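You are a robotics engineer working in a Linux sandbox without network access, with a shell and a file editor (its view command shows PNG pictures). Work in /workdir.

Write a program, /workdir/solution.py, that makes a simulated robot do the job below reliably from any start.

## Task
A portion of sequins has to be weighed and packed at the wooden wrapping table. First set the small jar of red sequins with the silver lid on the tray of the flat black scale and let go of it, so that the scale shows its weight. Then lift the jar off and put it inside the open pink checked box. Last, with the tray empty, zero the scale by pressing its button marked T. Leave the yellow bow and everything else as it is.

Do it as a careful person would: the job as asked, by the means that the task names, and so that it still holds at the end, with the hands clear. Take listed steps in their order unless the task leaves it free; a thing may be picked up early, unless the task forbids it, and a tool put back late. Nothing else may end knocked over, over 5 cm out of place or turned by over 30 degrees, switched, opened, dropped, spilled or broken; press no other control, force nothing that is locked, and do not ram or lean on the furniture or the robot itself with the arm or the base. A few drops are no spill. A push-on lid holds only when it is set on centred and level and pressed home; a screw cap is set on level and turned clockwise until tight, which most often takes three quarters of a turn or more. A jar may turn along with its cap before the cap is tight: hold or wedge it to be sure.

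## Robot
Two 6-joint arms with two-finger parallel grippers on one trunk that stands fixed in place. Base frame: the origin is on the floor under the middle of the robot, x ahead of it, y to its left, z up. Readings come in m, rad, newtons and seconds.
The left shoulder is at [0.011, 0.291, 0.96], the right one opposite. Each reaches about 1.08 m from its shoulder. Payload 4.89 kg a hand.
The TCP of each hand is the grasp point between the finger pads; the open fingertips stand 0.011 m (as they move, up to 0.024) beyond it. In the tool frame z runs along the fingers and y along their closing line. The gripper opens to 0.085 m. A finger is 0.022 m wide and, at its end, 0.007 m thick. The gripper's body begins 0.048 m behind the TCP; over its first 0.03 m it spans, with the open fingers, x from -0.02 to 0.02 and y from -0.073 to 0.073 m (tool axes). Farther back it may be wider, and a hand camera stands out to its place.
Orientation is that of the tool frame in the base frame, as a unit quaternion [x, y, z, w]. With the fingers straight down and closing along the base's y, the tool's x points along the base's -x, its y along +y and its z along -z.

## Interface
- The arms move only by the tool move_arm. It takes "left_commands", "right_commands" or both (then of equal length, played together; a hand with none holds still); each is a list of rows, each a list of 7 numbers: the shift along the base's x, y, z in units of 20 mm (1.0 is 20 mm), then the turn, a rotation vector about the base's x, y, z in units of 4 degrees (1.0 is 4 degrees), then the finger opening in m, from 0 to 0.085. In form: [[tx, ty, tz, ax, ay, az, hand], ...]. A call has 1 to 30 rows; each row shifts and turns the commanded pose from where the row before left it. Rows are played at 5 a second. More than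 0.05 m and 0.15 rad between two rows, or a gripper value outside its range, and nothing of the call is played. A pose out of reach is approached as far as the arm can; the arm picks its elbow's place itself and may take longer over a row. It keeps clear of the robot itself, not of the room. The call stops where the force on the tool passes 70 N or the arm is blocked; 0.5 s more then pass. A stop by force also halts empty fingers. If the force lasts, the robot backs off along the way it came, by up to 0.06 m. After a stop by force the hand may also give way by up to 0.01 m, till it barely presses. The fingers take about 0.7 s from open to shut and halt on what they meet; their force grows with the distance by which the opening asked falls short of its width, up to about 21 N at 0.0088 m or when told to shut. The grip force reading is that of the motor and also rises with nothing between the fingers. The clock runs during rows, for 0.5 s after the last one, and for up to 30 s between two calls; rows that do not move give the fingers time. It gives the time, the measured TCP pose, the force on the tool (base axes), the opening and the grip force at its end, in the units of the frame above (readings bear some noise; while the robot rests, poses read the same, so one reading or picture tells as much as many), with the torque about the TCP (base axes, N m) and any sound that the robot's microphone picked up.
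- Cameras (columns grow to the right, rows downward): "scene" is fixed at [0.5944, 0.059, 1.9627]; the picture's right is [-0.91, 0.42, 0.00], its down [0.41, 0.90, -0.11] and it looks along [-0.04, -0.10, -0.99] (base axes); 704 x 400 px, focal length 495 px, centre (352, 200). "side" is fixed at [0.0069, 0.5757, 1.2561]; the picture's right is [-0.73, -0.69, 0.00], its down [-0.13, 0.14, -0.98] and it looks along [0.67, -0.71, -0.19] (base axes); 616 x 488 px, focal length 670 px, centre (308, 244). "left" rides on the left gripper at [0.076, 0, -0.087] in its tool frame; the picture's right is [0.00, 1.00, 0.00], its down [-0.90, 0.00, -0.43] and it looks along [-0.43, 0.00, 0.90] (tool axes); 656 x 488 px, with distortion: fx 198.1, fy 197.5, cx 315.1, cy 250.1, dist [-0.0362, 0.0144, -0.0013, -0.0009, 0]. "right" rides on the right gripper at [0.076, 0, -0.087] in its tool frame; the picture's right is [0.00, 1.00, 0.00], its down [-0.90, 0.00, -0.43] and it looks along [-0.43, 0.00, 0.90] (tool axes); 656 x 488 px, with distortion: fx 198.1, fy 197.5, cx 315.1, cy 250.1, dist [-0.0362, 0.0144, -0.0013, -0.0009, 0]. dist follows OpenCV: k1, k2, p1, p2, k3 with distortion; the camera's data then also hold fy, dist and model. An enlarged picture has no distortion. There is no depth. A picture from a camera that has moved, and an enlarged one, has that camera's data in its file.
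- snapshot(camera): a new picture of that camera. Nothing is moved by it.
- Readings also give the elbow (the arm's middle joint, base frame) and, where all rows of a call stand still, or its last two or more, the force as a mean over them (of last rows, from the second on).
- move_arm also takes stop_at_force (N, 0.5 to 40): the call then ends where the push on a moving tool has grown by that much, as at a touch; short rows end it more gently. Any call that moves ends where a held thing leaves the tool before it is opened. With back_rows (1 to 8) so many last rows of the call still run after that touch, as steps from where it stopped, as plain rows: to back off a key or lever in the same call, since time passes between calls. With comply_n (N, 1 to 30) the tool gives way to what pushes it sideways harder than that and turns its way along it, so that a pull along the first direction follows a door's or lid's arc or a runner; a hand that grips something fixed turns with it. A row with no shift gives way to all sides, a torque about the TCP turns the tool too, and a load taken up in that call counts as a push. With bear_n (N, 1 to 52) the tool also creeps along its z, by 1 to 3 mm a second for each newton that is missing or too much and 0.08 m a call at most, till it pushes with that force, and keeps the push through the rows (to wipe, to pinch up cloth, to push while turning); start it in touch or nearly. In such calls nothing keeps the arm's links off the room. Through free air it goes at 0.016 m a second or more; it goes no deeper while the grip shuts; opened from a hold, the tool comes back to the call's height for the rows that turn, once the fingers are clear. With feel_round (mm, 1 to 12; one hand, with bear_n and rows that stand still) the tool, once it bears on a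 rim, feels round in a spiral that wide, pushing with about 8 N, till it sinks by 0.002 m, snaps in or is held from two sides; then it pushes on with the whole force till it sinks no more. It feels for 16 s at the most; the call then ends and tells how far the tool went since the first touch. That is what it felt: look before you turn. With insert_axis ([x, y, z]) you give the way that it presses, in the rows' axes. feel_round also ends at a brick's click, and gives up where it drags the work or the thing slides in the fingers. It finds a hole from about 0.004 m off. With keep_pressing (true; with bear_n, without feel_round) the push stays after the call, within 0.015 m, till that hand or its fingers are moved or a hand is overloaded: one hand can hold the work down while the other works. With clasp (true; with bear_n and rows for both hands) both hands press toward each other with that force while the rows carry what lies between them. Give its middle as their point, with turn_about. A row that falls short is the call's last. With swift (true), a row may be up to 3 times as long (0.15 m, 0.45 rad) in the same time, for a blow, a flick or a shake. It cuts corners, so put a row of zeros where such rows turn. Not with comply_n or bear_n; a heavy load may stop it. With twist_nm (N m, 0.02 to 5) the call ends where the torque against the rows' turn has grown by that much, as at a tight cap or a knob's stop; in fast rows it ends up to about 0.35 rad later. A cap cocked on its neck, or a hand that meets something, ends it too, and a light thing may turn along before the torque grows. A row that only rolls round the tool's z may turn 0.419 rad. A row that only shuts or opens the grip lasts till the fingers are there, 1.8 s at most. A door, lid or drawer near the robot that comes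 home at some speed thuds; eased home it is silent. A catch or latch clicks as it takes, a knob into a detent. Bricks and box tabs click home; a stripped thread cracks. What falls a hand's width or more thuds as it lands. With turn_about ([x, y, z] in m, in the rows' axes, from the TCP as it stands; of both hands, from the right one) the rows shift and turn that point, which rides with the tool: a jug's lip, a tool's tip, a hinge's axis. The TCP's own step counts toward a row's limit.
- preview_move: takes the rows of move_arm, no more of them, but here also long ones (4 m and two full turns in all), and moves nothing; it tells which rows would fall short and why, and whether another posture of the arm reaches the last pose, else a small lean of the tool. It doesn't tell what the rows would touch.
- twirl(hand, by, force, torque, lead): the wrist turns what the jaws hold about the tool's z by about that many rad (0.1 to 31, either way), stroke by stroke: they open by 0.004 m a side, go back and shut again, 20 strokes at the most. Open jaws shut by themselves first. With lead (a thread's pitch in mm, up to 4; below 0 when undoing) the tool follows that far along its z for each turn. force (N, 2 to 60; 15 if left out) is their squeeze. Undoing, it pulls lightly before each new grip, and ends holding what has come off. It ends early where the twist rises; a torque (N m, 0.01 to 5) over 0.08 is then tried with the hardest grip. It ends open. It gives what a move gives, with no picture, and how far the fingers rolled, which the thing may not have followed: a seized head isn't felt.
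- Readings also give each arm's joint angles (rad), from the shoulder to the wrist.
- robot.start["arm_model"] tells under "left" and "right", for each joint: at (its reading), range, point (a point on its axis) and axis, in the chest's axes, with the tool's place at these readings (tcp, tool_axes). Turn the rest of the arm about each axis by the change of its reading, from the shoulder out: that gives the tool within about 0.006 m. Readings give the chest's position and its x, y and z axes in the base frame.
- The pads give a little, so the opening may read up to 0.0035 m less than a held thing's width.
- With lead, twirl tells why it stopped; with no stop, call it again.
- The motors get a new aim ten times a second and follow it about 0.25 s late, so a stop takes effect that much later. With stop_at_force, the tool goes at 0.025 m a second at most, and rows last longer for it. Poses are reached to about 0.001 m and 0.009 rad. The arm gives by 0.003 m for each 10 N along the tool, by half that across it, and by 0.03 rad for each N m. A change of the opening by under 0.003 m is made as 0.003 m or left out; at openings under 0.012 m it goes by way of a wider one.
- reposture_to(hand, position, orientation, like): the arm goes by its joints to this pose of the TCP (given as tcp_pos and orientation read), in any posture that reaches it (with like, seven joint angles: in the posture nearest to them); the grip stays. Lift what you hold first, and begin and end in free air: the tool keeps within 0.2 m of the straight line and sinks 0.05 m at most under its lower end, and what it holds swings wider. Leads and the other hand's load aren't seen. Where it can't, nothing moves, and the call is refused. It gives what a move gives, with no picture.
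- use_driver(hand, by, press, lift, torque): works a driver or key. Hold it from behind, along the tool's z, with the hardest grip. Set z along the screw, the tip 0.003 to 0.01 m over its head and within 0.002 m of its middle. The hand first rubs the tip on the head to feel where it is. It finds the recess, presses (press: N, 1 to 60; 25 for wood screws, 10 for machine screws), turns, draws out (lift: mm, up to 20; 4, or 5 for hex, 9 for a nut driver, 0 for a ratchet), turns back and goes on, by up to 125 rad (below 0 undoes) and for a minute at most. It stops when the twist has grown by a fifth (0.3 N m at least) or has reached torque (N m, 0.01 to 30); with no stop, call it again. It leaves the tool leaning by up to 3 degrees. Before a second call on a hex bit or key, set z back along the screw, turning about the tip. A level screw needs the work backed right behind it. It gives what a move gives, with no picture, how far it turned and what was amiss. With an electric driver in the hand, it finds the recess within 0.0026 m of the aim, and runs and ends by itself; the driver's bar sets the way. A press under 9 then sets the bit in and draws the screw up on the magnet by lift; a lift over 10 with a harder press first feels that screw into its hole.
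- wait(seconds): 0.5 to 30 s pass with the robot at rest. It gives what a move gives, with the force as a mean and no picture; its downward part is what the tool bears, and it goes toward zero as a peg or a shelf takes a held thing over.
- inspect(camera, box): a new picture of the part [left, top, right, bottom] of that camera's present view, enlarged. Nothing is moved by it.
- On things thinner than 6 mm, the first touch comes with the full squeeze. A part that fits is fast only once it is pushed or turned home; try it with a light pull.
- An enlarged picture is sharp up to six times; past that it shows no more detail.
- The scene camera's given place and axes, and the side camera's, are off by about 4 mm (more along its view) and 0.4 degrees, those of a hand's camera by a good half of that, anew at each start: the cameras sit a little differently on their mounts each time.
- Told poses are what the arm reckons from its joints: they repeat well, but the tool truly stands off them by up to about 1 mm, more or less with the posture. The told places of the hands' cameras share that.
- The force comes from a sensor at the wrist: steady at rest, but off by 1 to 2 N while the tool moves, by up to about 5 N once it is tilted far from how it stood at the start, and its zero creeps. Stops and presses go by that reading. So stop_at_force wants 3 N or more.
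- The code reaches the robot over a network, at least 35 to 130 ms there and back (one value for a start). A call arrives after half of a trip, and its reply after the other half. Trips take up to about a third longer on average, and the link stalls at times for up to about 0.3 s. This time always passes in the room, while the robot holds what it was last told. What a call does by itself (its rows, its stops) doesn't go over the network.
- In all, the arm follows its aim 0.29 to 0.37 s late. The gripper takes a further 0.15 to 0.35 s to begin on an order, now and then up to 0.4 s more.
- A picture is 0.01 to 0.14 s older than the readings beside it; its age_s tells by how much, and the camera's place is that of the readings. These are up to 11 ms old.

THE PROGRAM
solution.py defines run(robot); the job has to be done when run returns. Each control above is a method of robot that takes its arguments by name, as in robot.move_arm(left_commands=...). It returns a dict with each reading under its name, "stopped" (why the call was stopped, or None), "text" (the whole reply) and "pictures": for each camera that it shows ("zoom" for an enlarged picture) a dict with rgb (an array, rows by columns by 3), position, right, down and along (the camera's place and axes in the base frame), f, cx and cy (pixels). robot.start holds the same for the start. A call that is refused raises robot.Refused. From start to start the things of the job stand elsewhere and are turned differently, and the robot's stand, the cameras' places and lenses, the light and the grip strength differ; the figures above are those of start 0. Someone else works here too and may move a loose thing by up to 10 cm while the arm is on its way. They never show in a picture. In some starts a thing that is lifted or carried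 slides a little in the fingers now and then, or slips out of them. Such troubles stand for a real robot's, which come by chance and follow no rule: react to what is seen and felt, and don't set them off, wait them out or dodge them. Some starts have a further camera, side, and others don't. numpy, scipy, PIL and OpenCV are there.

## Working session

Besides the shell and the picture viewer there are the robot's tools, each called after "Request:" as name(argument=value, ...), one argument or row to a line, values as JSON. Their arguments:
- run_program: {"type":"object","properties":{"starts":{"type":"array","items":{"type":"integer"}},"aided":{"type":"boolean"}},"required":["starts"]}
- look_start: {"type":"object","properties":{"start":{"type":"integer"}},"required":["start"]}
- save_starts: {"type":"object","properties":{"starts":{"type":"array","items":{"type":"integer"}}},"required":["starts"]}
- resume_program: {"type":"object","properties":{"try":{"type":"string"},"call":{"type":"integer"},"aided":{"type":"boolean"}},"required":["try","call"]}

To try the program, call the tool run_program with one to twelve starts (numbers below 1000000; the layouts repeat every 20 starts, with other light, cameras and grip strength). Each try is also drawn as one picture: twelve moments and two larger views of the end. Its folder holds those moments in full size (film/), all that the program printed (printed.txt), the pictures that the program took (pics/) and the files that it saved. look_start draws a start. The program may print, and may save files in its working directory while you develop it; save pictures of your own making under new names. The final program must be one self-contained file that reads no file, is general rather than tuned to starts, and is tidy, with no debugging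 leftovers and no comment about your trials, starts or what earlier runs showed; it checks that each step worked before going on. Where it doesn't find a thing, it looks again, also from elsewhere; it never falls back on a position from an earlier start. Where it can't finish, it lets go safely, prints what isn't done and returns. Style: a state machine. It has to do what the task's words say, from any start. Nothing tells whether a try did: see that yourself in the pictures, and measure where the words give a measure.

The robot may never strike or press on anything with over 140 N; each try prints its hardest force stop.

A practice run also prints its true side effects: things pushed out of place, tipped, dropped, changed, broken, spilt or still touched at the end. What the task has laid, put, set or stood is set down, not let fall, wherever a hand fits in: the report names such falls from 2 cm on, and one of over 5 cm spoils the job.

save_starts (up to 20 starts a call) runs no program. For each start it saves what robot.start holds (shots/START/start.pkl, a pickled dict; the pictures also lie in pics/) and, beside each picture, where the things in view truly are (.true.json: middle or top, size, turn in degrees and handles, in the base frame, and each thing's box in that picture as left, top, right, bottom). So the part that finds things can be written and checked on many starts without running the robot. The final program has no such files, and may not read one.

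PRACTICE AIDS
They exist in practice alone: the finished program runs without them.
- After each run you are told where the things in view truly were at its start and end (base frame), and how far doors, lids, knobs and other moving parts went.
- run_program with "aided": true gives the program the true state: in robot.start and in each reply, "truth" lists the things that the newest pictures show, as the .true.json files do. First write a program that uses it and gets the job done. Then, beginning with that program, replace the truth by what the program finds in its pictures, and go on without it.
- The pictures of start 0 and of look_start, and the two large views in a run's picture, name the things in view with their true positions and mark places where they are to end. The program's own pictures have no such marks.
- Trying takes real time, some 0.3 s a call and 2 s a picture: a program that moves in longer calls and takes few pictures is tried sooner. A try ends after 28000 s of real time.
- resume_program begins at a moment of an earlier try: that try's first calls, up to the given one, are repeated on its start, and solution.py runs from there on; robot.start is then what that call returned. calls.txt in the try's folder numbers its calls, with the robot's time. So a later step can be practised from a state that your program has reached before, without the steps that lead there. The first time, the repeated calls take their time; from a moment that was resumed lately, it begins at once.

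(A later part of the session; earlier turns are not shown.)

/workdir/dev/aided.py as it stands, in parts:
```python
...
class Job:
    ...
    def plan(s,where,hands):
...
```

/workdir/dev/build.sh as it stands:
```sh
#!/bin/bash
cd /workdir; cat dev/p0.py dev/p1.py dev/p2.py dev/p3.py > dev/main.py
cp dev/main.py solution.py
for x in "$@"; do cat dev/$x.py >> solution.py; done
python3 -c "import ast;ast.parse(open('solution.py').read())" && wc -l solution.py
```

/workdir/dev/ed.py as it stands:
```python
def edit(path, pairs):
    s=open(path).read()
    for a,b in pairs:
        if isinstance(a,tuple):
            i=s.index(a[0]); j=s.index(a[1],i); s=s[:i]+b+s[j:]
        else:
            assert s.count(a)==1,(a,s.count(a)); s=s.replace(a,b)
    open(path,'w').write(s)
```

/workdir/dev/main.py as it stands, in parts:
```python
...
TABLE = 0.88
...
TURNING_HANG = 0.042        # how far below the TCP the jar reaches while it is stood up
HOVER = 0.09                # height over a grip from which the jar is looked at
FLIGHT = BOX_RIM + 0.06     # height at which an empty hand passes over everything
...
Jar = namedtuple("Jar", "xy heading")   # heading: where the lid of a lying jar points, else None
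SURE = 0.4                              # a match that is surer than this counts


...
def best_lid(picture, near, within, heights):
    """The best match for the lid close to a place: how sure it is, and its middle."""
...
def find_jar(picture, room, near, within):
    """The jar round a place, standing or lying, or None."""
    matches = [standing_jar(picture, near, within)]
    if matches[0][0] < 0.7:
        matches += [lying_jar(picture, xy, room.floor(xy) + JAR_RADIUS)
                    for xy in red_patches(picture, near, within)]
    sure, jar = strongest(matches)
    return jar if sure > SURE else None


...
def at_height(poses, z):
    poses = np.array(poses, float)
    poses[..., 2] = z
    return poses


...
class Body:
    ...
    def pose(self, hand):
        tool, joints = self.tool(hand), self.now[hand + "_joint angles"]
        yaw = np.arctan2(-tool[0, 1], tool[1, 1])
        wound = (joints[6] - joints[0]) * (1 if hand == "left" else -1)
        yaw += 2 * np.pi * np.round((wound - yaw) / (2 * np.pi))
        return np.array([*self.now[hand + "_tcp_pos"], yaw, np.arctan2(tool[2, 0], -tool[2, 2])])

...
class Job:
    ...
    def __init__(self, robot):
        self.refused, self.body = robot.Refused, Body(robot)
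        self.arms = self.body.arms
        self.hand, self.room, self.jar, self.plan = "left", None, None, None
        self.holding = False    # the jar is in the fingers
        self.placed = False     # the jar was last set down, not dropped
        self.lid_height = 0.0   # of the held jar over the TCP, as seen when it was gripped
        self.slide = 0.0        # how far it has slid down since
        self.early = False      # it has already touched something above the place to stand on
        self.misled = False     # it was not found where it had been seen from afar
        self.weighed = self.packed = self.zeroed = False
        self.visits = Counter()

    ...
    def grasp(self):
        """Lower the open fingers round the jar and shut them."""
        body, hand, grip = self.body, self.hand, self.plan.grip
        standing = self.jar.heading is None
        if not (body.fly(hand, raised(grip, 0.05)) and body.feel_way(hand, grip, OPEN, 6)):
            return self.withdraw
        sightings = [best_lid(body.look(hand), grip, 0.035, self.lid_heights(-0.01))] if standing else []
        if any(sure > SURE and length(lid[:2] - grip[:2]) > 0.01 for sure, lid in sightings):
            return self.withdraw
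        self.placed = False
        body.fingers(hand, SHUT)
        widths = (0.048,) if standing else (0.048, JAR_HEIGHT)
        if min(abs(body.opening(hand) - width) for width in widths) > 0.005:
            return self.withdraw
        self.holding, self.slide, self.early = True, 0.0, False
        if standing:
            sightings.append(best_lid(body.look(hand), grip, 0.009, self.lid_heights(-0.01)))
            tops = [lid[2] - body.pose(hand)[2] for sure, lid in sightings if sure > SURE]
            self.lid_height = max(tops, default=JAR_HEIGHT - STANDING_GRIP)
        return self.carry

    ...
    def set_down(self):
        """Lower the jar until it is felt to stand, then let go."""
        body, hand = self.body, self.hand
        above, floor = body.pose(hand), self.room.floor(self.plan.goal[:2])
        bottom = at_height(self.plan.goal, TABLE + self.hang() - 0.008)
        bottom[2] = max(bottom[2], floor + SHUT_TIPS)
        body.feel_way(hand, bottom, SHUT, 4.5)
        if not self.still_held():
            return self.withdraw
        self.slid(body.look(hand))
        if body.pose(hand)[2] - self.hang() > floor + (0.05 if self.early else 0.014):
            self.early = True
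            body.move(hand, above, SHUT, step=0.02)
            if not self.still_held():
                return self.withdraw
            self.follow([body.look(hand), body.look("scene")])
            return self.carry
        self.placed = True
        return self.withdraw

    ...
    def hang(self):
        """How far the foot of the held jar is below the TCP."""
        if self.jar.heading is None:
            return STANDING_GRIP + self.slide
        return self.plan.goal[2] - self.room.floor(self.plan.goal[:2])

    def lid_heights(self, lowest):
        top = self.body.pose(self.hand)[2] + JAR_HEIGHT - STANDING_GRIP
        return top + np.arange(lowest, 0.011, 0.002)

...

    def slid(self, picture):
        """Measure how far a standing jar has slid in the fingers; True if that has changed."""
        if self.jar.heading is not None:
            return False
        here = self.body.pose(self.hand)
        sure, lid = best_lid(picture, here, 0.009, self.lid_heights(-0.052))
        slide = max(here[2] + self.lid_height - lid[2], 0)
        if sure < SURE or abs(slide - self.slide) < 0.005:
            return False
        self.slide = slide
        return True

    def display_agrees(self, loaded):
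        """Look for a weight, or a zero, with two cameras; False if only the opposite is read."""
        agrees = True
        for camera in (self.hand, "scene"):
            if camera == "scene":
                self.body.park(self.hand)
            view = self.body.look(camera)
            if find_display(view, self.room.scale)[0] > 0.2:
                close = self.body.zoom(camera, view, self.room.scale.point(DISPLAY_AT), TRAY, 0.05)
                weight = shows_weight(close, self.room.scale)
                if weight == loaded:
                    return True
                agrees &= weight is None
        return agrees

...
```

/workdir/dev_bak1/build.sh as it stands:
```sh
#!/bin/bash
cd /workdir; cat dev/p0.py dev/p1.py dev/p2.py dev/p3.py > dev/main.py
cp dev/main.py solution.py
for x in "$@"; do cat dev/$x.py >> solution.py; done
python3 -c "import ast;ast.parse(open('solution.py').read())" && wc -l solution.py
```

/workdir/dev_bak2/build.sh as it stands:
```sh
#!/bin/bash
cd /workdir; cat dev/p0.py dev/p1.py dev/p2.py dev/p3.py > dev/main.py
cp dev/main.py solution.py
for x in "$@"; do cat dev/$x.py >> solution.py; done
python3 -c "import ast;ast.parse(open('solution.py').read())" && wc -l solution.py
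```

```bash
cd /workdir; python3 - <<'E'
import sys; sys.path.insert(0,'dev')
from ed import edit
edit('dev/p3.py',[
('''        self.slide = 0.0        # how far it has slid down since
''','''        self.slide = 0.0        # how far it has slid down since
        self.lid_clear = False  # its lid showed clearly in the last picture
'''),
('''        self.holding, self.slide, self.early = True, 0.0, False
''','''        self.holding, self.slide, self.early, self.lid_clear = True, 0.0, False, False
'''),
('''        bottom = at_height(self.plan.goal, TABLE + self.hang() - 0.008)
''','''        bottom = at_height(self.plan.goal, TABLE + self.hang() - self.slide - 0.008)
'''),
(('    def slid(self, picture):','    def display_agrees'),'''    def slid(self, picture):
        """Measure how far a standing jar has slid in the fingers; True if that has changed.

        A lid that was plain to see and no longer is counts as a long slide.
        """
        if self.jar.heading is not None:
            return False
        here = self.body.pose(self.hand)
        sure, lid = best_lid(picture, here, 0.02, self.lid_heights(-0.052))
        if sure > SURE:
            slide = max(here[2] + self.lid_height - lid[2], 0)
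        else:
            slide = max(self.slide, LONG_SLIDE * self.lid_clear)
        self.lid_clear = sure > CLEAR
        if abs(slide - self.slide) < 0.005:
            return False
        self.slide = slide
        return True

''')])
edit('dev/p1.py',[('''SURE = 0.4                              # a match that is surer than this counts
''','''SURE, CLEAR = 0.4, 0.7                  # a match counts above the first, is beyond doubt above the second
'''),('if matches[0][0] < 0.7:','if matches[0][0] < CLEAR:')])
edit('dev/p0.py',[('''HOVER = 0.09 ''','''LONG_SLIDE = 0.03           # a slide that leaves only the lid between the fingers
HOVER = 0.09 ''')])
E
sed -i 's/^SURE, CLEAR = 0.4, 0.7 .*/SURE, CLEAR = 0.4, 0.7                  # a match counts above SURE and is beyond doubt above CLEAR/' dev/p1.py
dev/build.sh wrap; awk 'length>105' dev/main.py
```

```text
1325 solution.py
```

Request:
run_program(
  starts=[222,217,208,8,4,18,44,46],
  aided=true,
)

```text
start 222: the program ran to its end; ended at 155 s after 127 calls; force stops 0; side effects: none; picture: runs/019_start222/film.png
truly, at the start (base frame, m): sequin jar middle [0.591, 0.145, 0.912], turned -107.0 degrees; postal scale pan top [0.768, 0.22, 0.898], turned -90.0 degrees; bow box middle [0.682, -0.287, 0.935], turned 147.0 degrees; postal scale tare button middle [0.664, 0.165, 0.899], slid to -0.0 (shut 0.0, open 0.002); envelope middle [0.683, -0.284, 0.889], turned 146.0 degrees; envelope middle [0.678, -0.286, 0.885], turned 148.0 degrees; glue stick middle [0.61, 0.39, 0.928], turned 90.0 degrees
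truly, at the end (base frame, m): sequin jar middle [0.704, -0.297, 0.923], turned -48.0 degrees; postal scale pan top [0.768, 0.22, 0.898], turned -90.0 degrees; bow box middle [0.682, -0.287, 0.935], turned 147.0 degrees; postal scale tare button middle [0.664, 0.165, 0.899], slid to -0.0 (shut 0.0, open 0.002); glue stick middle [0.61, 0.39, 0.928], turned 90.0 degrees; wooden plaque middle [0.58, -0.55, 0.889], turned 90.0 degrees; lid middle [0.63, 0.65, 0.979], turned 90.0 degrees; brush glass middle [0.65, 0.53, 0.926], turned 90.0 degrees; paste jar middle [0.63, 0.65, 0.931], turned 90.0 degrees; paint bottle middle [0.404, -0.857, 1.249], turned 179.0 degrees; paint bottle middle [0.463, -0.852, 1.249], turned 179.0 degrees; paint bottle middle [0.304, -0.861, 1.249], turned 174.0 degrees; envelope middle [0.678, -0.286, 0.885], turned 148.0 degrees; paint bottle middle [0.518, -0.861, 1.249], turned -173.0 degrees; envelope middle [0.683, -0.284, 0.889], turned 146.0 degrees; paint bottle middle [0.252, -0.854, 1.249], turned 179.0 degrees
truly, parts that move: postal scale tare button slides from 0 (shut) to 2 (open) mm: -0 at the start, -0 to 1.6 on the way, -0 at the end; chains drawer slides from 0 (shut) to 105 (open) mm: -0 at the start, -0 to -0 on the way, -0 at the end; pegs drawer slides from 0 (shut) to 105 (open) mm: 0 at the start, 0 to 0 on the way, 0 at the end; bumpers drawer slides from 0 (shut) to 105 (open) mm: 0 at the start, 0 to 0 on the way, 0 at the end; corks drawer slides from 0 (shut) to 105 (open) mm: 0 at the start, 0 to 0 on the way, 0 at the end; dowels drawer slides from 0 (shut) to 105 (open) mm: 0 at the start, 0 to 0 on the way, 0 at the end; bulbs drawer slides from 0 (shut) to 105 (open) mm: 0 at the start, 0 to 0 on the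 way, 0 at the end; rivets drawer slides from 0 (shut) to 105 (open) mm: 0 at the start, 0 to 0 on the way, 0 at the end
Jar weighed and packed, scale zeroed.
sur sea app gra car car* set wit app gra car car* set wit app gra car set wit wei app gra car set wit tar fin

start 217: the program ran to its end; ended at 144 s after 110 calls; force stops 0; side effects: none; picture: runs/019_start217/film.png
truly, at the start (base frame, m): sequin jar middle [0.661, 0.026, 0.912], turned 63.0 degrees; postal scale pan top [0.768, 0.17, 0.898], turned -90.0 degrees; bow box middle [0.734, -0.235, 0.935], turned 169.0 degrees; postal scale tare button middle [0.664, 0.115, 0.899], slid to -0.0 (shut 0.0, open 0.002)
truly, at the end (base frame, m): sequin jar middle [0.762, -0.235, 0.923], turned 6.0 degrees; postal scale pan top [0.768, 0.17, 0.898], turned -90.0 degrees; bow box middle [0.734, -0.235, 0.935], turned 169.0 degrees; postal scale tare button middle [0.664, 0.115, 0.899], slid to -0.0 (shut 0.0, open 0.002); lid middle [0.63, 0.6, 0.979], turned 90.0 degrees; glue stick middle [0.61, 0.34, 0.928], turned 90.0 degrees; brush glass middle [0.65, 0.48, 0.926], turned 90.0 degrees; wooden plaque middle [0.58, -0.6, 0.889], turned 90.0 degrees; paste jar middle [0.63, 0.6, 0.931], turned 90.0 degrees
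truly, parts that move: postal scale tare button slides from 0 (shut) to 2 (open) mm: -0 at the start, -0 to 1.5 on the way, -0 at the end; rivets drawer slides from 0 (shut) to 105 (open) mm: 0 at the start, 0 to 0 on the way, 0 at the end; spare keys drawer slides from 0 (shut) to 105 (open) mm: 0 at the start, 0 to 0 on the way, 0 at the end; clips drawer slides from 0 (shut) to 105 (open) mm: 0 at the start, 0 to 0 on the way, 0 at the end; staples drawer slides from 0 (shut) to 105 (open) mm: 0 at the start, 0 to 0 on the way, 0 at the end; pegs drawer slides from 0 (shut) to 105 (open) mm: 0 at the start, 0 to 0 on the way, 0 at the end; chains drawer slides from 0 (shut) to 105 (open) mm: -0 at the start, -0 to -0 on the way, -0 at the end; dowels drawer slides from 0 (shut) to 105 (open) mm: 0 at the start, 0 to 0 on the way, 0 at the end
Jar weighed and packed, scale zeroed.
sur sea app app gra car car* set wit app gra car car* set wit wei app gra car set wit tar fin

start 208: the program ran to its end; ended at 135 s after 110 calls; force stops 0; side effects: none; picture: runs/019_start208/film.png
truly, at the start (base frame, m): sequin jar middle [0.76, 0.075, 0.912], turned -105.0 degrees; postal scale pan top [0.768, 0.22, 0.898], turned -90.0 degrees; bow box middle [0.707, -0.218, 0.935], turned 172.0 degrees; postal scale tare button middle [0.664, 0.165, 0.899], slid to -0.0 (shut 0.0, open 0.002)
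truly, at the end (base frame, m): sequin jar middle [0.685, -0.21, 0.923], turned -40.0 degrees; postal scale pan top [0.768, 0.22, 0.898], turned -90.0 degrees; bow box middle [0.707, -0.218, 0.935], turned 172.0 degrees; postal scale tare button middle [0.664, 0.165, 0.899], slid to -0.0 (shut 0.0, open 0.002); glue stick middle [0.61, 0.39, 0.928], turned 90.0 degrees; wooden plaque middle [0.58, -0.55, 0.889], turned 90.0 degrees; lid middle [0.63, 0.65, 0.979], turned 90.0 degrees; brush glass middle [0.65, 0.53, 0.926], turned 90.0 degrees; paste jar middle [0.63, 0.65, 0.931], turned 90.0 degrees; paint bottle middle [0.404, -0.857, 1.249], turned 179.0 degrees; paint bottle middle [0.463, -0.852, 1.249], turned 179.0 degrees; paint bottle middle [0.304, -0.861, 1.249], turned 174.0 degrees; paint bottle middle [0.518, -0.861, 1.249], turned -173.0 degrees; paint bottle middle [0.252, -0.854, 1.249], turned 179.0 degrees
truly, parts that move: postal scale tare button slides from 0 (shut) to 2 (open) mm: -0 at the start, -0 to 1.6 on the way, -0 at the end; rivets drawer slides from 0 (shut) to 105 (open) mm: 0 at the start, 0 to 0 on the way, 0 at the end; spare keys drawer slides from 0 (shut) to 105 (open) mm: 0 at the start, 0 to 0 on the way, 0 at the end; clips drawer slides from 0 (shut) to 105 (open) mm: 0 at the start, 0 to 0 on the way, 0 at the end; staples drawer slides from 0 (shut) to 105 (open) mm: 0 at the start, 0 to 0 on the way, 0 at the end; pegs drawer slides from 0 (shut) to 105 (open) mm: 0 at the start, 0 to 0 on the way, 0 at the end; dowels drawer slides from 0 (shut) to 105 (open) mm: 0 at the start, 0 to 0 on the way, 0 at the end; knobs drawer slides from 0 (shut) to 105 (open) mm: 0 at the start, 0 to 0 on the way, 0 at the end
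Jar weighed and packed, scale zeroed.
sur sea app gra car set wit wei app gra car car* set wit app gra car set wit tar fin

start 8: the program ran to its end; ended at 118 s after 92 calls; force stops 0; side effects: none; picture: runs/019_start8/film.png
truly, at the start (base frame, m): sequin jar middle [0.76, 0.075, 0.912], turned -105.0 degrees; postal scale pan top [0.768, 0.22, 0.898], turned -90.0 degrees; bow box middle [0.707, -0.218, 0.935], turned 172.0 degrees; postal scale tare button middle [0.664, 0.165, 0.899], slid to -0.0 (shut 0.0, open 0.002)
truly, at the end (base frame, m): sequin jar middle [0.735, -0.217, 0.923], turned 124.0 degrees; postal scale pan top [0.768, 0.22, 0.898], turned -90.0 degrees; bow box middle [0.707, -0.218, 0.935], turned 172.0 degrees; postal scale tare button middle [0.664, 0.165, 0.899], slid to -0.0 (shut 0.0, open 0.002); glue stick middle [0.61, 0.39, 0.928], turned 90.0 degrees; wooden plaque middle [0.58, -0.55, 0.889], turned 90.0 degrees; lid middle [0.63, 0.65, 0.979], turned 90.0 degrees; brush glass middle [0.65, 0.53, 0.926], turned 90.0 degrees; paste jar middle [0.63, 0.65, 0.931], turned 90.0 degrees; paint bottle middle [0.404, -0.857, 1.249], turned 179.0 degrees; paint bottle middle [0.304, -0.861, 1.249], turned 174.0 degrees; paint bottle middle [0.518, -0.861, 1.249], turned -173.0 degrees; paint bottle middle [0.252, -0.854, 1.249], turned 179.0 degrees
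truly, parts that move: postal scale tare button slides from 0 (shut) to 2 (open) mm: -0 at the start, -0 to 1.7 on the way, -0 at the end; rivets drawer slides from 0 (shut) to 105 (open) mm: 0 at the start, 0 to 0 on the way, 0 at the end; spare keys drawer slides from 0 (shut) to 105 (open) mm: 0 at the start, 0 to 0 on the way, 0 at the end; clips drawer slides from 0 (shut) to 105 (open) mm: 0 at the start, 0 to 0 on the way, 0 at the end; staples drawer slides from 0 (shut) to 105 (open) mm: 0 at the start, 0 to 0 on the way, 0 at the end; pegs drawer slides from 0 (shut) to 105 (open) mm: 0 at the start, 0 to 0 on the way, 0 at the end; dowels drawer slides from 0 (shut) to 105 (open) mm: 0 at the start, 0 to 0 on the way, 0 at the end; knobs drawer slides from 0 (shut) to 105 (open) mm: 0 at the start, 0 to 0 on the way, 0 at the end
Jar weighed and packed, scale zeroed.
sur sea app gra car set wit wei app gra car car* set wit tar fin

start 4: the program ran to its end; ended at 122 s after 94 calls; force stops 0; side effects: none; picture: runs/019_start4/film.png
truly, at the start (base frame, m): sequin jar middle [0.741, -0.062, 0.912], turned -176.0 degrees; postal scale pan top [0.768, 0.17, 0.898], turned -90.0 degrees; bow box middle [0.752, -0.273, 0.935], turned 0.0 degrees; postal scale tare button middle [0.664, 0.115, 0.899], slid to -0.0 (shut 0.0, open 0.002)
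truly, at the end (base frame, m): sequin jar middle [0.781, -0.279, 0.923], turned 154.0 degrees; postal scale pan top [0.768, 0.17, 0.898], turned -90.0 degrees; bow box middle [0.752, -0.273, 0.935], turned 0.0 degrees; postal scale tare button middle [0.664, 0.115, 0.899], slid to -0.0 (shut 0.0, open 0.002); lid middle [0.63, 0.6, 0.979], turned 90.0 degrees; glue stick middle [0.61, 0.34, 0.928], turned 90.0 degrees; brush glass middle [0.65, 0.48, 0.926], turned 90.0 degrees; wooden plaque middle [0.58, -0.6, 0.889], turned 90.0 degrees; paste jar middle [0.63, 0.6, 0.931], turned 90.0 degrees
truly, parts that move: postal scale tare button slides from 0 (shut) to 2 (open) mm: -0 at the start, -0 to 1.6 on the way, -0 at the end; spare keys drawer slides from 0 (shut) to 105 (open) mm: 0 at the start, 0 to 0 on the way, 0 at the end; staples drawer slides from 0 (shut) to 105 (open) mm: 0 at the start, 0 to 0 on the way, 0 at the end; rivets drawer slides from 0 (shut) to 105 (open) mm: 0 at the start, 0 to 0 on the way, 0 at the end; screw eyes drawer slides from 0 (shut) to 105 (open) mm: 0 at the start, 0 to 0 on the way, 0 at the end; clips drawer slides from 0 (shut) to 105 (open) mm: 0 at the start, 0 to 0 on the way, 0 at the end; hearts drawer slides from 0 (shut) to 105 (open) mm: -0 at the start, -0 to -0 on the way, -0 at the end; pegs drawer slides from 0 (shut) to 105 (open) mm: 0 at the start, 0 to 0 on the way, 0 at the end
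Jar weighed and packed, scale zeroed.
sur sea app app gra car set wit wei app gra car set wit tar fin

start 18: the program ran to its end; ended at 116 s after 101 calls; force stops 0; side effects: none; picture: runs/019_start18/film.png
truly, at the start (base frame, m): sequin jar middle [0.577, 0.114, 0.912], turned -71.0 degrees; postal scale pan top [0.768, 0.22, 0.898], turned -90.0 degrees; bow box middle [0.679, -0.222, 0.935], turned -151.0 degrees; postal scale tare button middle [0.664, 0.165, 0.899], slid to -0.0 (shut 0.0, open 0.002); glue stick middle [0.61, 0.39, 0.928], turned 90.0 degrees; brush glass middle [0.65, 0.53, 0.926], turned 90.0 degrees; lid middle [0.63, 0.65, 0.979], turned 90.0 degrees; postal scale middle [0.75, 0.22, 0.889], turned -90.0 degrees
truly, at the end (base frame, m): sequin jar middle [0.696, -0.212, 0.923], turned 62.0 degrees; postal scale pan top [0.768, 0.22, 0.898], turned -90.0 degrees; bow box middle [0.679, -0.222, 0.935], turned -151.0 degrees; postal scale tare button middle [0.664, 0.165, 0.899], slid to -0.0 (shut 0.0, open 0.002); glue stick middle [0.61, 0.39, 0.928], turned 90.0 degrees; wooden plaque middle [0.58, -0.55, 0.889], turned 90.0 degrees; lid middle [0.63, 0.65, 0.979], turned 90.0 degrees; brush glass middle [0.65, 0.53, 0.926], turned 90.0 degrees; paste jar middle [0.63, 0.65, 0.931], turned 90.0 degrees; paint bottle middle [0.404, -0.857, 1.249], turned 179.0 degrees; paint bottle middle [0.463, -0.852, 1.249], turned 179.0 degrees; paint bottle middle [0.304, -0.861, 1.249], turned 174.0 degrees; paint bottle middle [0.518, -0.861, 1.249], turned -173.0 degrees; paint bottle middle [0.252, -0.854, 1.249], turned 179.0 degrees
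truly, parts that move: postal scale tare button slides from 0 (shut) to 2 (open) mm: -0 at the start, -0 to 1.6 on the way, -0 at the end; chains drawer slides from 0 (shut) to 105 (open) mm: -0 at the start, -0 to -0 on the way, -0 at the end; pegs drawer slides from 0 (shut) to 105 (open) mm: 0 at the start, 0 to 0 on the way, 0 at the end; bumpers drawer slides from 0 (shut) to 105 (open) mm: 0 at the start, 0 to 0 on the way, 0 at the end; corks drawer slides from 0 (shut) to 105 (open) mm: 0 at the start, 0 to 0 on the way, 0 at the end; rivets drawer slides from 0 (shut) to 105 (open) mm: 0 at the start, 0 to 0 on the way, 0 at the end; dowels drawer slides from 0 (shut) to 105 (open) mm: 0 at the start, 0 to 0 on the way, 0 at the end; springs drawer slides from 0 (shut) to 105 (open) mm: -0 at the start, -0 to -0 on the way, -0 at the end
Jar weighed and packed, scale zeroed.
sur sea app app gra car car set wit wei app gra car set wit tar fin

start 44: the program ran to its end; ended at 145 s after 115 calls; force stops 0; side effects: none; picture: runs/019_start44/film.png
truly, at the start (base frame, m): sequin jar middle [0.741, -0.062, 0.912], turned -176.0 degrees; postal scale pan top [0.768, 0.17, 0.898], turned -90.0 degrees; bow box middle [0.752, -0.273, 0.935], turned 0.0 degrees; postal scale tare button middle [0.664, 0.115, 0.899], slid to -0.0 (shut 0.0, open 0.002)
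truly, at the end (base frame, m): sequin jar middle [0.777, -0.277, 0.923], turned 147.0 degrees; postal scale pan top [0.768, 0.17, 0.898], turned -90.0 degrees; bow box middle [0.752, -0.273, 0.935], turned 0.0 degrees; postal scale tare button middle [0.664, 0.115, 0.899], slid to -0.0 (shut 0.0, open 0.002); lid middle [0.63, 0.6, 0.979], turned 90.0 degrees; glue stick middle [0.61, 0.34, 0.928], turned 90.0 degrees; brush glass middle [0.65, 0.48, 0.926], turned 90.0 degrees; wooden plaque middle [0.58, -0.6, 0.889], turned 90.0 degrees; paste jar middle [0.63, 0.6, 0.931], turned 90.0 degrees
truly, parts that move: postal scale tare button slides from 0 (shut) to 2 (open) mm: -0 at the start, -0 to 1.6 on the way, -0 at the end; spare keys drawer slides from 0 (shut) to 105 (open) mm: 0 at the start, 0 to 0 on the way, 0 at the end; staples drawer slides from 0 (shut) to 105 (open) mm: 0 at the start, 0 to 0 on the way, 0 at the end; rivets drawer slides from 0 (shut) to 105 (open) mm: 0 at the start, 0 to 0 on the way, 0 at the end; screw eyes drawer slides from 0 (shut) to 105 (open) mm: 0 at the start, 0 to 0 on the way, 0 at the end; clips drawer slides from 0 (shut) to 105 (open) mm: 0 at the start, 0 to 0 on the way, 0 at the end; hearts drawer slides from 0 (shut) to 105 (open) mm: -0 at the start, -0 to -0 on the way, -0 at the end; pom poms drawer slides from 0 (shut) to 105 (open) mm: 0 at the start, 0 to 0 on the way, 0 at the end
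Jar weighed and packed, scale zeroed.
sur sea app app gra car car* car* car* set wit app gra car set wit wei app gra car set wit tar fin

start 46: the program ran to its end; ended at 138 s after 119 calls; force stops 0; side effects: none; picture: runs/019_start46/film.png
truly, at the start (base frame, m): sequin jar middle [0.583, 0.175, 0.912], turned 105.0 degrees; postal scale pan top [0.768, 0.27, 0.898], turned -90.0 degrees; bow box middle [0.674, -0.118, 0.935], turned 103.0 degrees; postal scale tare button middle [0.664, 0.215, 0.899], slid to -0.0 (shut 0.0, open 0.002); glue stick middle [0.61, 0.44, 0.928], turned 90.0 degrees; brush glass middle [0.65, 0.58, 0.926], turned 90.0 degrees; lid middle [0.63, 0.7, 0.979], turned 90.0 degrees; paste jar middle [0.63, 0.7, 0.931], turned 90.0 degrees; postal scale middle [0.75, 0.27, 0.889], turned -90.0 degrees
truly, at the end (base frame, m): sequin jar middle [0.677, -0.109, 0.923], turned 178.0 degrees; postal scale pan top [0.768, 0.27, 0.898], turned -90.0 degrees; bow box middle [0.674, -0.118, 0.935], turned 103.0 degrees; postal scale tare button middle [0.664, 0.215, 0.899], slid to -0.0 (shut 0.0, open 0.002); glue stick middle [0.61, 0.44, 0.928], turned 90.0 degrees; wooden plaque middle [0.58, -0.5, 0.889], turned 90.0 degrees; brush glass middle [0.65, 0.58, 0.926], turned 90.0 degrees; lid middle [0.63, 0.7, 0.979], turned 90.0 degrees; paste jar middle [0.63, 0.7, 0.931], turned 90.0 degrees
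truly, parts that move: postal scale tare button slides from 0 (shut) to 2 (open) mm: -0 at the start, -0 to 1.6 on the way, -0 at the end; pegs drawer slides from 0 (shut) to 105 (open) mm: 0 at the start, 0 to 0 on the way, 0 at the end; chains drawer slides from 0 (shut) to 105 (open) mm: -0 at the start, -0 to -0 on the way, -0 at the end; bumpers drawer slides from 0 (shut) to 105 (open) mm: 0 at the start, 0 to 0 on the way, 0 at the end; corks drawer slides from 0 (shut) to 105 (open) mm: 0 at the start, 0 to 0 on the way, 0 at the end; dowels drawer slides from 0 (shut) to 105 (open) mm: 0 at the start, 0 to 0 on the way, 0 at the end; rivets drawer slides from 0 (shut) to 105 (open) mm: 0 at the start, 0 to 0 on the way, 0 at the end; spare keys drawer slides from 0 (shut) to 105 (open) mm: 0 at the start, 0 to 0 on the way, 0 at the end
Jar weighed and packed, scale zeroed.
sur sea app app gra car set wit wei app gra car car* set wit app gra car car* car* set wit tar fin
```

```bash
cd /workdir; for s in 222 217 208 8 44 46; do echo "=== $s"; grep -B3 -A8 "== carry.*slide 0.0[1-9]" runs/019_start$s/trace.txt | grep -v "route to\|== decide\|standing_jar\|^--" | sed 's/jar Jar(.*heading=None)//; s/F=\[[^]]*\]//; s/stopped in row.*force on.*/TOUCH/' | cut -c1-120 | head -34; done
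```

```text
=== 222
   #18 move t=29.2 l n=1 p=[0.5916, 0.1459, 0.9288] op=0.0467  ([0.591, 0.146, 0.912], 1)  
       best_lid 0.94 [0.592 0.146 0.942]
== carry  slide 0.012 
== set_down  slide 0.012 
   #20 move t=30.6 l n=5 p=[0.5915, 0.1458, 0.9289] op=0.0465  ([0.591, 0.146, 0.912], 0)  TOUCH
       best_lid 0.91 [0.592 0.146 0.942]
== withdraw  slide 0.012 
   #22 move t=32.6 l n=2 p=[0.5915, 0.1458, 0.929] op=0.0851  ([0.591, 0.146, 0.912], 0)  
   #23 move t=34.1 l n=4 p=[0.5913, 0.1458, 1.0074] op=0.0851  ([0.591, 0.146, 0.912], 0)  
       best_lid 0.85 [0.593 0.145 0.954]
   #36 move t=48.7 l n=3 p=[0.6018, 0.1654, 0.947] op=0.0467  ([0.602, 0.166, 0.923], 3)  
       best_lid 0.82 [0.598 0.164 0.956]
== carry  slide 0.018 
== set_down  slide 0.018 
   #38 move t=50.5 l n=9 p=[0.6023, 0.1652, 0.9378] op=0.0465  ([0.602, 0.165, 0.913], 3)  TOUCH
       best_lid 0.78 [0.598 0.164 0.947]
== withdraw  slide 0.018 
   #40 move t=52.5 l n=2 p=[0.6023, 0.1652, 0.9378] op=0.0851  ([0.602, 0.165, 0.912], 0)  
   #41 move t=54.0 l n=4 p=[0.6018, 0.1655, 1.0067] op=0.0851  ([0.602, 0.165, 0.912], 0)  
=== 217
       best_lid 0.60 [0.658 0.021 0.95 ]
   #22 move t=34.6 l n=7 p=[0.7172, 0.034, 0.9292] op=0.0465  ([0.717, 0.033, 0.912], 0)  
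       best_lid 0.84 [0.716 0.031 0.938]
== carry  slide 0.014 
== set_down  slide 0.014 
   #24 move t=36.0 l n=5 p=[0.7176, 0.034, 0.9292] op=0.0465  ([0.718, 0.033, 0.912], 0)  TOUCH
       best_lid 0.84 [0.717 0.031 0.938]
== withdraw  slide 0.014 
   #26 move t=38.0 l n=2 p=[0.7177, 0.034, 0.9292] op=0.0851  ([0.717, 0.033, 0.912], 0)  
   #27 move t=39.6 l n=4 p=[0.7176, 0.0338, 1.0071] op=0.0851  ([0.717, 0.033, 0.912], 0)  
=== 208
   #48 move t=68.6 r n=1 p=[0.7682, 0.218, 0.9464] op=0.0472  ([0.768, 0.219, 0.932], 1)  
       best_lid 0.92 [0.769 0.217 0.961]
== carry  slide 0.011 
== set_down  slide 0.011 
   #50 move t=69.9 r n=6 p=[0.7681, 0.2175, 0.9471] op=0.0464  ([0.768, 0.218, 0.93], 0)  TOUCH
       best_lid 0.86 [0.769 0.216 0.96 ]
== withdraw  slide 0.011 
   #52 move t=71.6 r n=2 p=[0.7681, 0.2175, 0.9471] op=0.0851  ([0.768, 0.218, 0.93], 0)  
   #53 move t=73.1 r n=4 p=[0.768, 0.2176, 1.0249] op=0.0851  ([0.768, 0.218, 0.93], 0)  
=== 8
=== 44
       best_lid 0.56 [ 0.724 -0.004  0.958]
   #24 move t=36.4 l n=4 p=[0.7314, 0.0413, 0.9472] op=0.0475  ([0.731, 0.04, 0.912], 0)  
       best_lid 0.86 [0.729 0.04  0.946]
== carry  slide 0.030 
   #26 move t=37.6 l n=1 p=[0.7312, 0.0414, 0.9589] op=0.0464  ([0.731, 0.039, 0.912], 0)  
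       best_lid 0.73 [0.73  0.039 0.946]
== carry  slide 0.042 
   #28 move t=38.7 l n=1 p=[0.7315, 0.0411, 0.9707] op=0.0448  ([0.726, 0.036, 0.912], 0)  
       best_lid 0.49 [0.721 0.032 0.946]
== carry  slide 0.054 
== set_down  slide 0.054 
   #30 move t=39.4 l n=14 p=[0.7314, 0.0412, 0.9706] op=0.0  ([0.727, 0.036, 0.912], 0)  stopped in row 1 (left hand): t
== withdraw  slide 0.054 
   #31 move t=41.5 l n=2 p=[0.7315, 0.0412, 0.9705] op=0.0848  ([0.727, 0.036, 0.912], 0)  
   #32 move t=42.6 l n=2 p=[0.7312, 0.0413, 1.0078] op=0.0848  ([0.727, 0.036, 0.912], 0)  
=== 46
       best_lid 0.57 [0.722 0.22  0.97 ]
   #56 move t=68.6 l n=4 p=[0.7071, 0.1881, 0.9476] op=0.0465  ([0.71, 0.19, 0.93], 0)  
       best_lid 0.93 [0.707 0.188 0.961]
== carry  slide 0.010 
   #58 move t=69.8 l n=1 p=[0.707, 0.1881, 0.9562] op=0.0465  ([0.71, 0.19, 0.939], 0)  
       best_lid 0.92 [0.707 0.188 0.969]
   #60 move t=71.5 l n=3 p=[0.7073, 0.2079, 0.957] op=0.0465  ([0.71, 0.21, 0.94], 0)  
       best_lid 0.92 [0.707 0.208 0.97 ]
       bare_share scale 0.08 hand=False
== set_down  slide 0.010 
   #63 move t=73.4 l n=9 p=[0.7075, 0.2076, 0.9478] op=0.0465  ([0.71, 0.21, 0.93], 0)  TOUCH
       best_lid 0.75 [0.667 0.018 1.096]
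   #95 move t=107.3 l n=12 p=[0.6751, -0.1137, 1.0849] op=0.0465  ([0.677, -0.11, 1.062], 4)  
       best_lid 0.51 [ 0.674 -0.115  1.092]
== carry  slide 0.016 
== set_down  slide 0.016 
   #97 move t=114.3 l n=30 p=[0.6749, -0.114, 0.9501] op=0.0465  ([0.677, -0.11, 0.927], 4)  
   #98 move t=115.5 l n=8 p=[0.6749, -0.1138, 0.9472] op=0.0465  ([0.677, -0.11, 0.924], 4)  TOUCH
       best_lid 0.62 [ 0.673 -0.116  0.958]
== withdraw  slide 0.016 
   #100 move t=117.5 l n=2 p=[0.6748, -0.1138, 0.9472] op=0.0851  ([0.677, -0.109, 0.923], 0)  
   #101 move t=119.1 l n=4 p=[0.6748, -0.1138, 1.0185] op=0.0851  ([0.677, -0.109, 0.923], 0)  
```

```bash
cd /workdir; dev/build.sh; awk 'length>105' solution.py; cp solution.py dev/clean_v3.py; grep -n "open(\|pickle\|truth\|print(" solution.py; diff dev/clean_v2.py solution.py | head -70
```

```text
1262 solution.py
900:            print("Stopping:", reason)
905:        print("Not done: " + ", ".join(undone) if undone else "Jar weighed and packed, scale zeroed.")
1258:            print("Could not take the hands away:", reason)
30a31
> LONG_SLIDE = 0.03           # a slide that leaves only the lid between the fingers
196c197
< SURE = 0.4                              # a match that is surer than this counts
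---
> SURE, CLEAR = 0.4, 0.7                  # a match counts above SURE and is beyond doubt above CLEAR
349c350
<     if matches[0][0] < 0.7:
---
>     if matches[0][0] < CLEAR:
882a884
>         self.lid_clear = False  # its lid showed clearly in the last picture
1013c1015
<         self.holding, self.slide, self.early = True, 0.0, False
---
>         self.holding, self.slide, self.early, self.lid_clear = True, 0.0, False, False
1047c1049
<         bottom = at_height(self.plan.goal, TABLE + self.hang() - 0.008)
---
>         bottom = at_height(self.plan.goal, TABLE + self.hang() - self.slide - 0.008)
1214c1216,1219
<         """Measure how far a standing jar has slid in the fingers; True if that has changed."""
---
>         """Measure how far a standing jar has slid in the fingers; True if that has changed.
> 
>         A lid that was plain to see and no longer is counts as a long slide.
>         """
1218,1220c1223,1229
<         sure, lid = best_lid(picture, here, 0.009, self.lid_heights(-0.052))
<         slide = max(here[2] + self.lid_height - lid[2], 0)
<         if sure < SURE or abs(slide - self.slide) < 0.005:
---
>         sure, lid = best_lid(picture, here, 0.02, self.lid_heights(-0.052))
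>         if sure > SURE:
>             slide = max(here[2] + self.lid_height - lid[2], 0)
>         else:
>             slide = max(self.slide, LONG_SLIDE * self.lid_clear)
>         self.lid_clear = sure > CLEAR
>         if abs(slide - self.slide) < 0.005:
```

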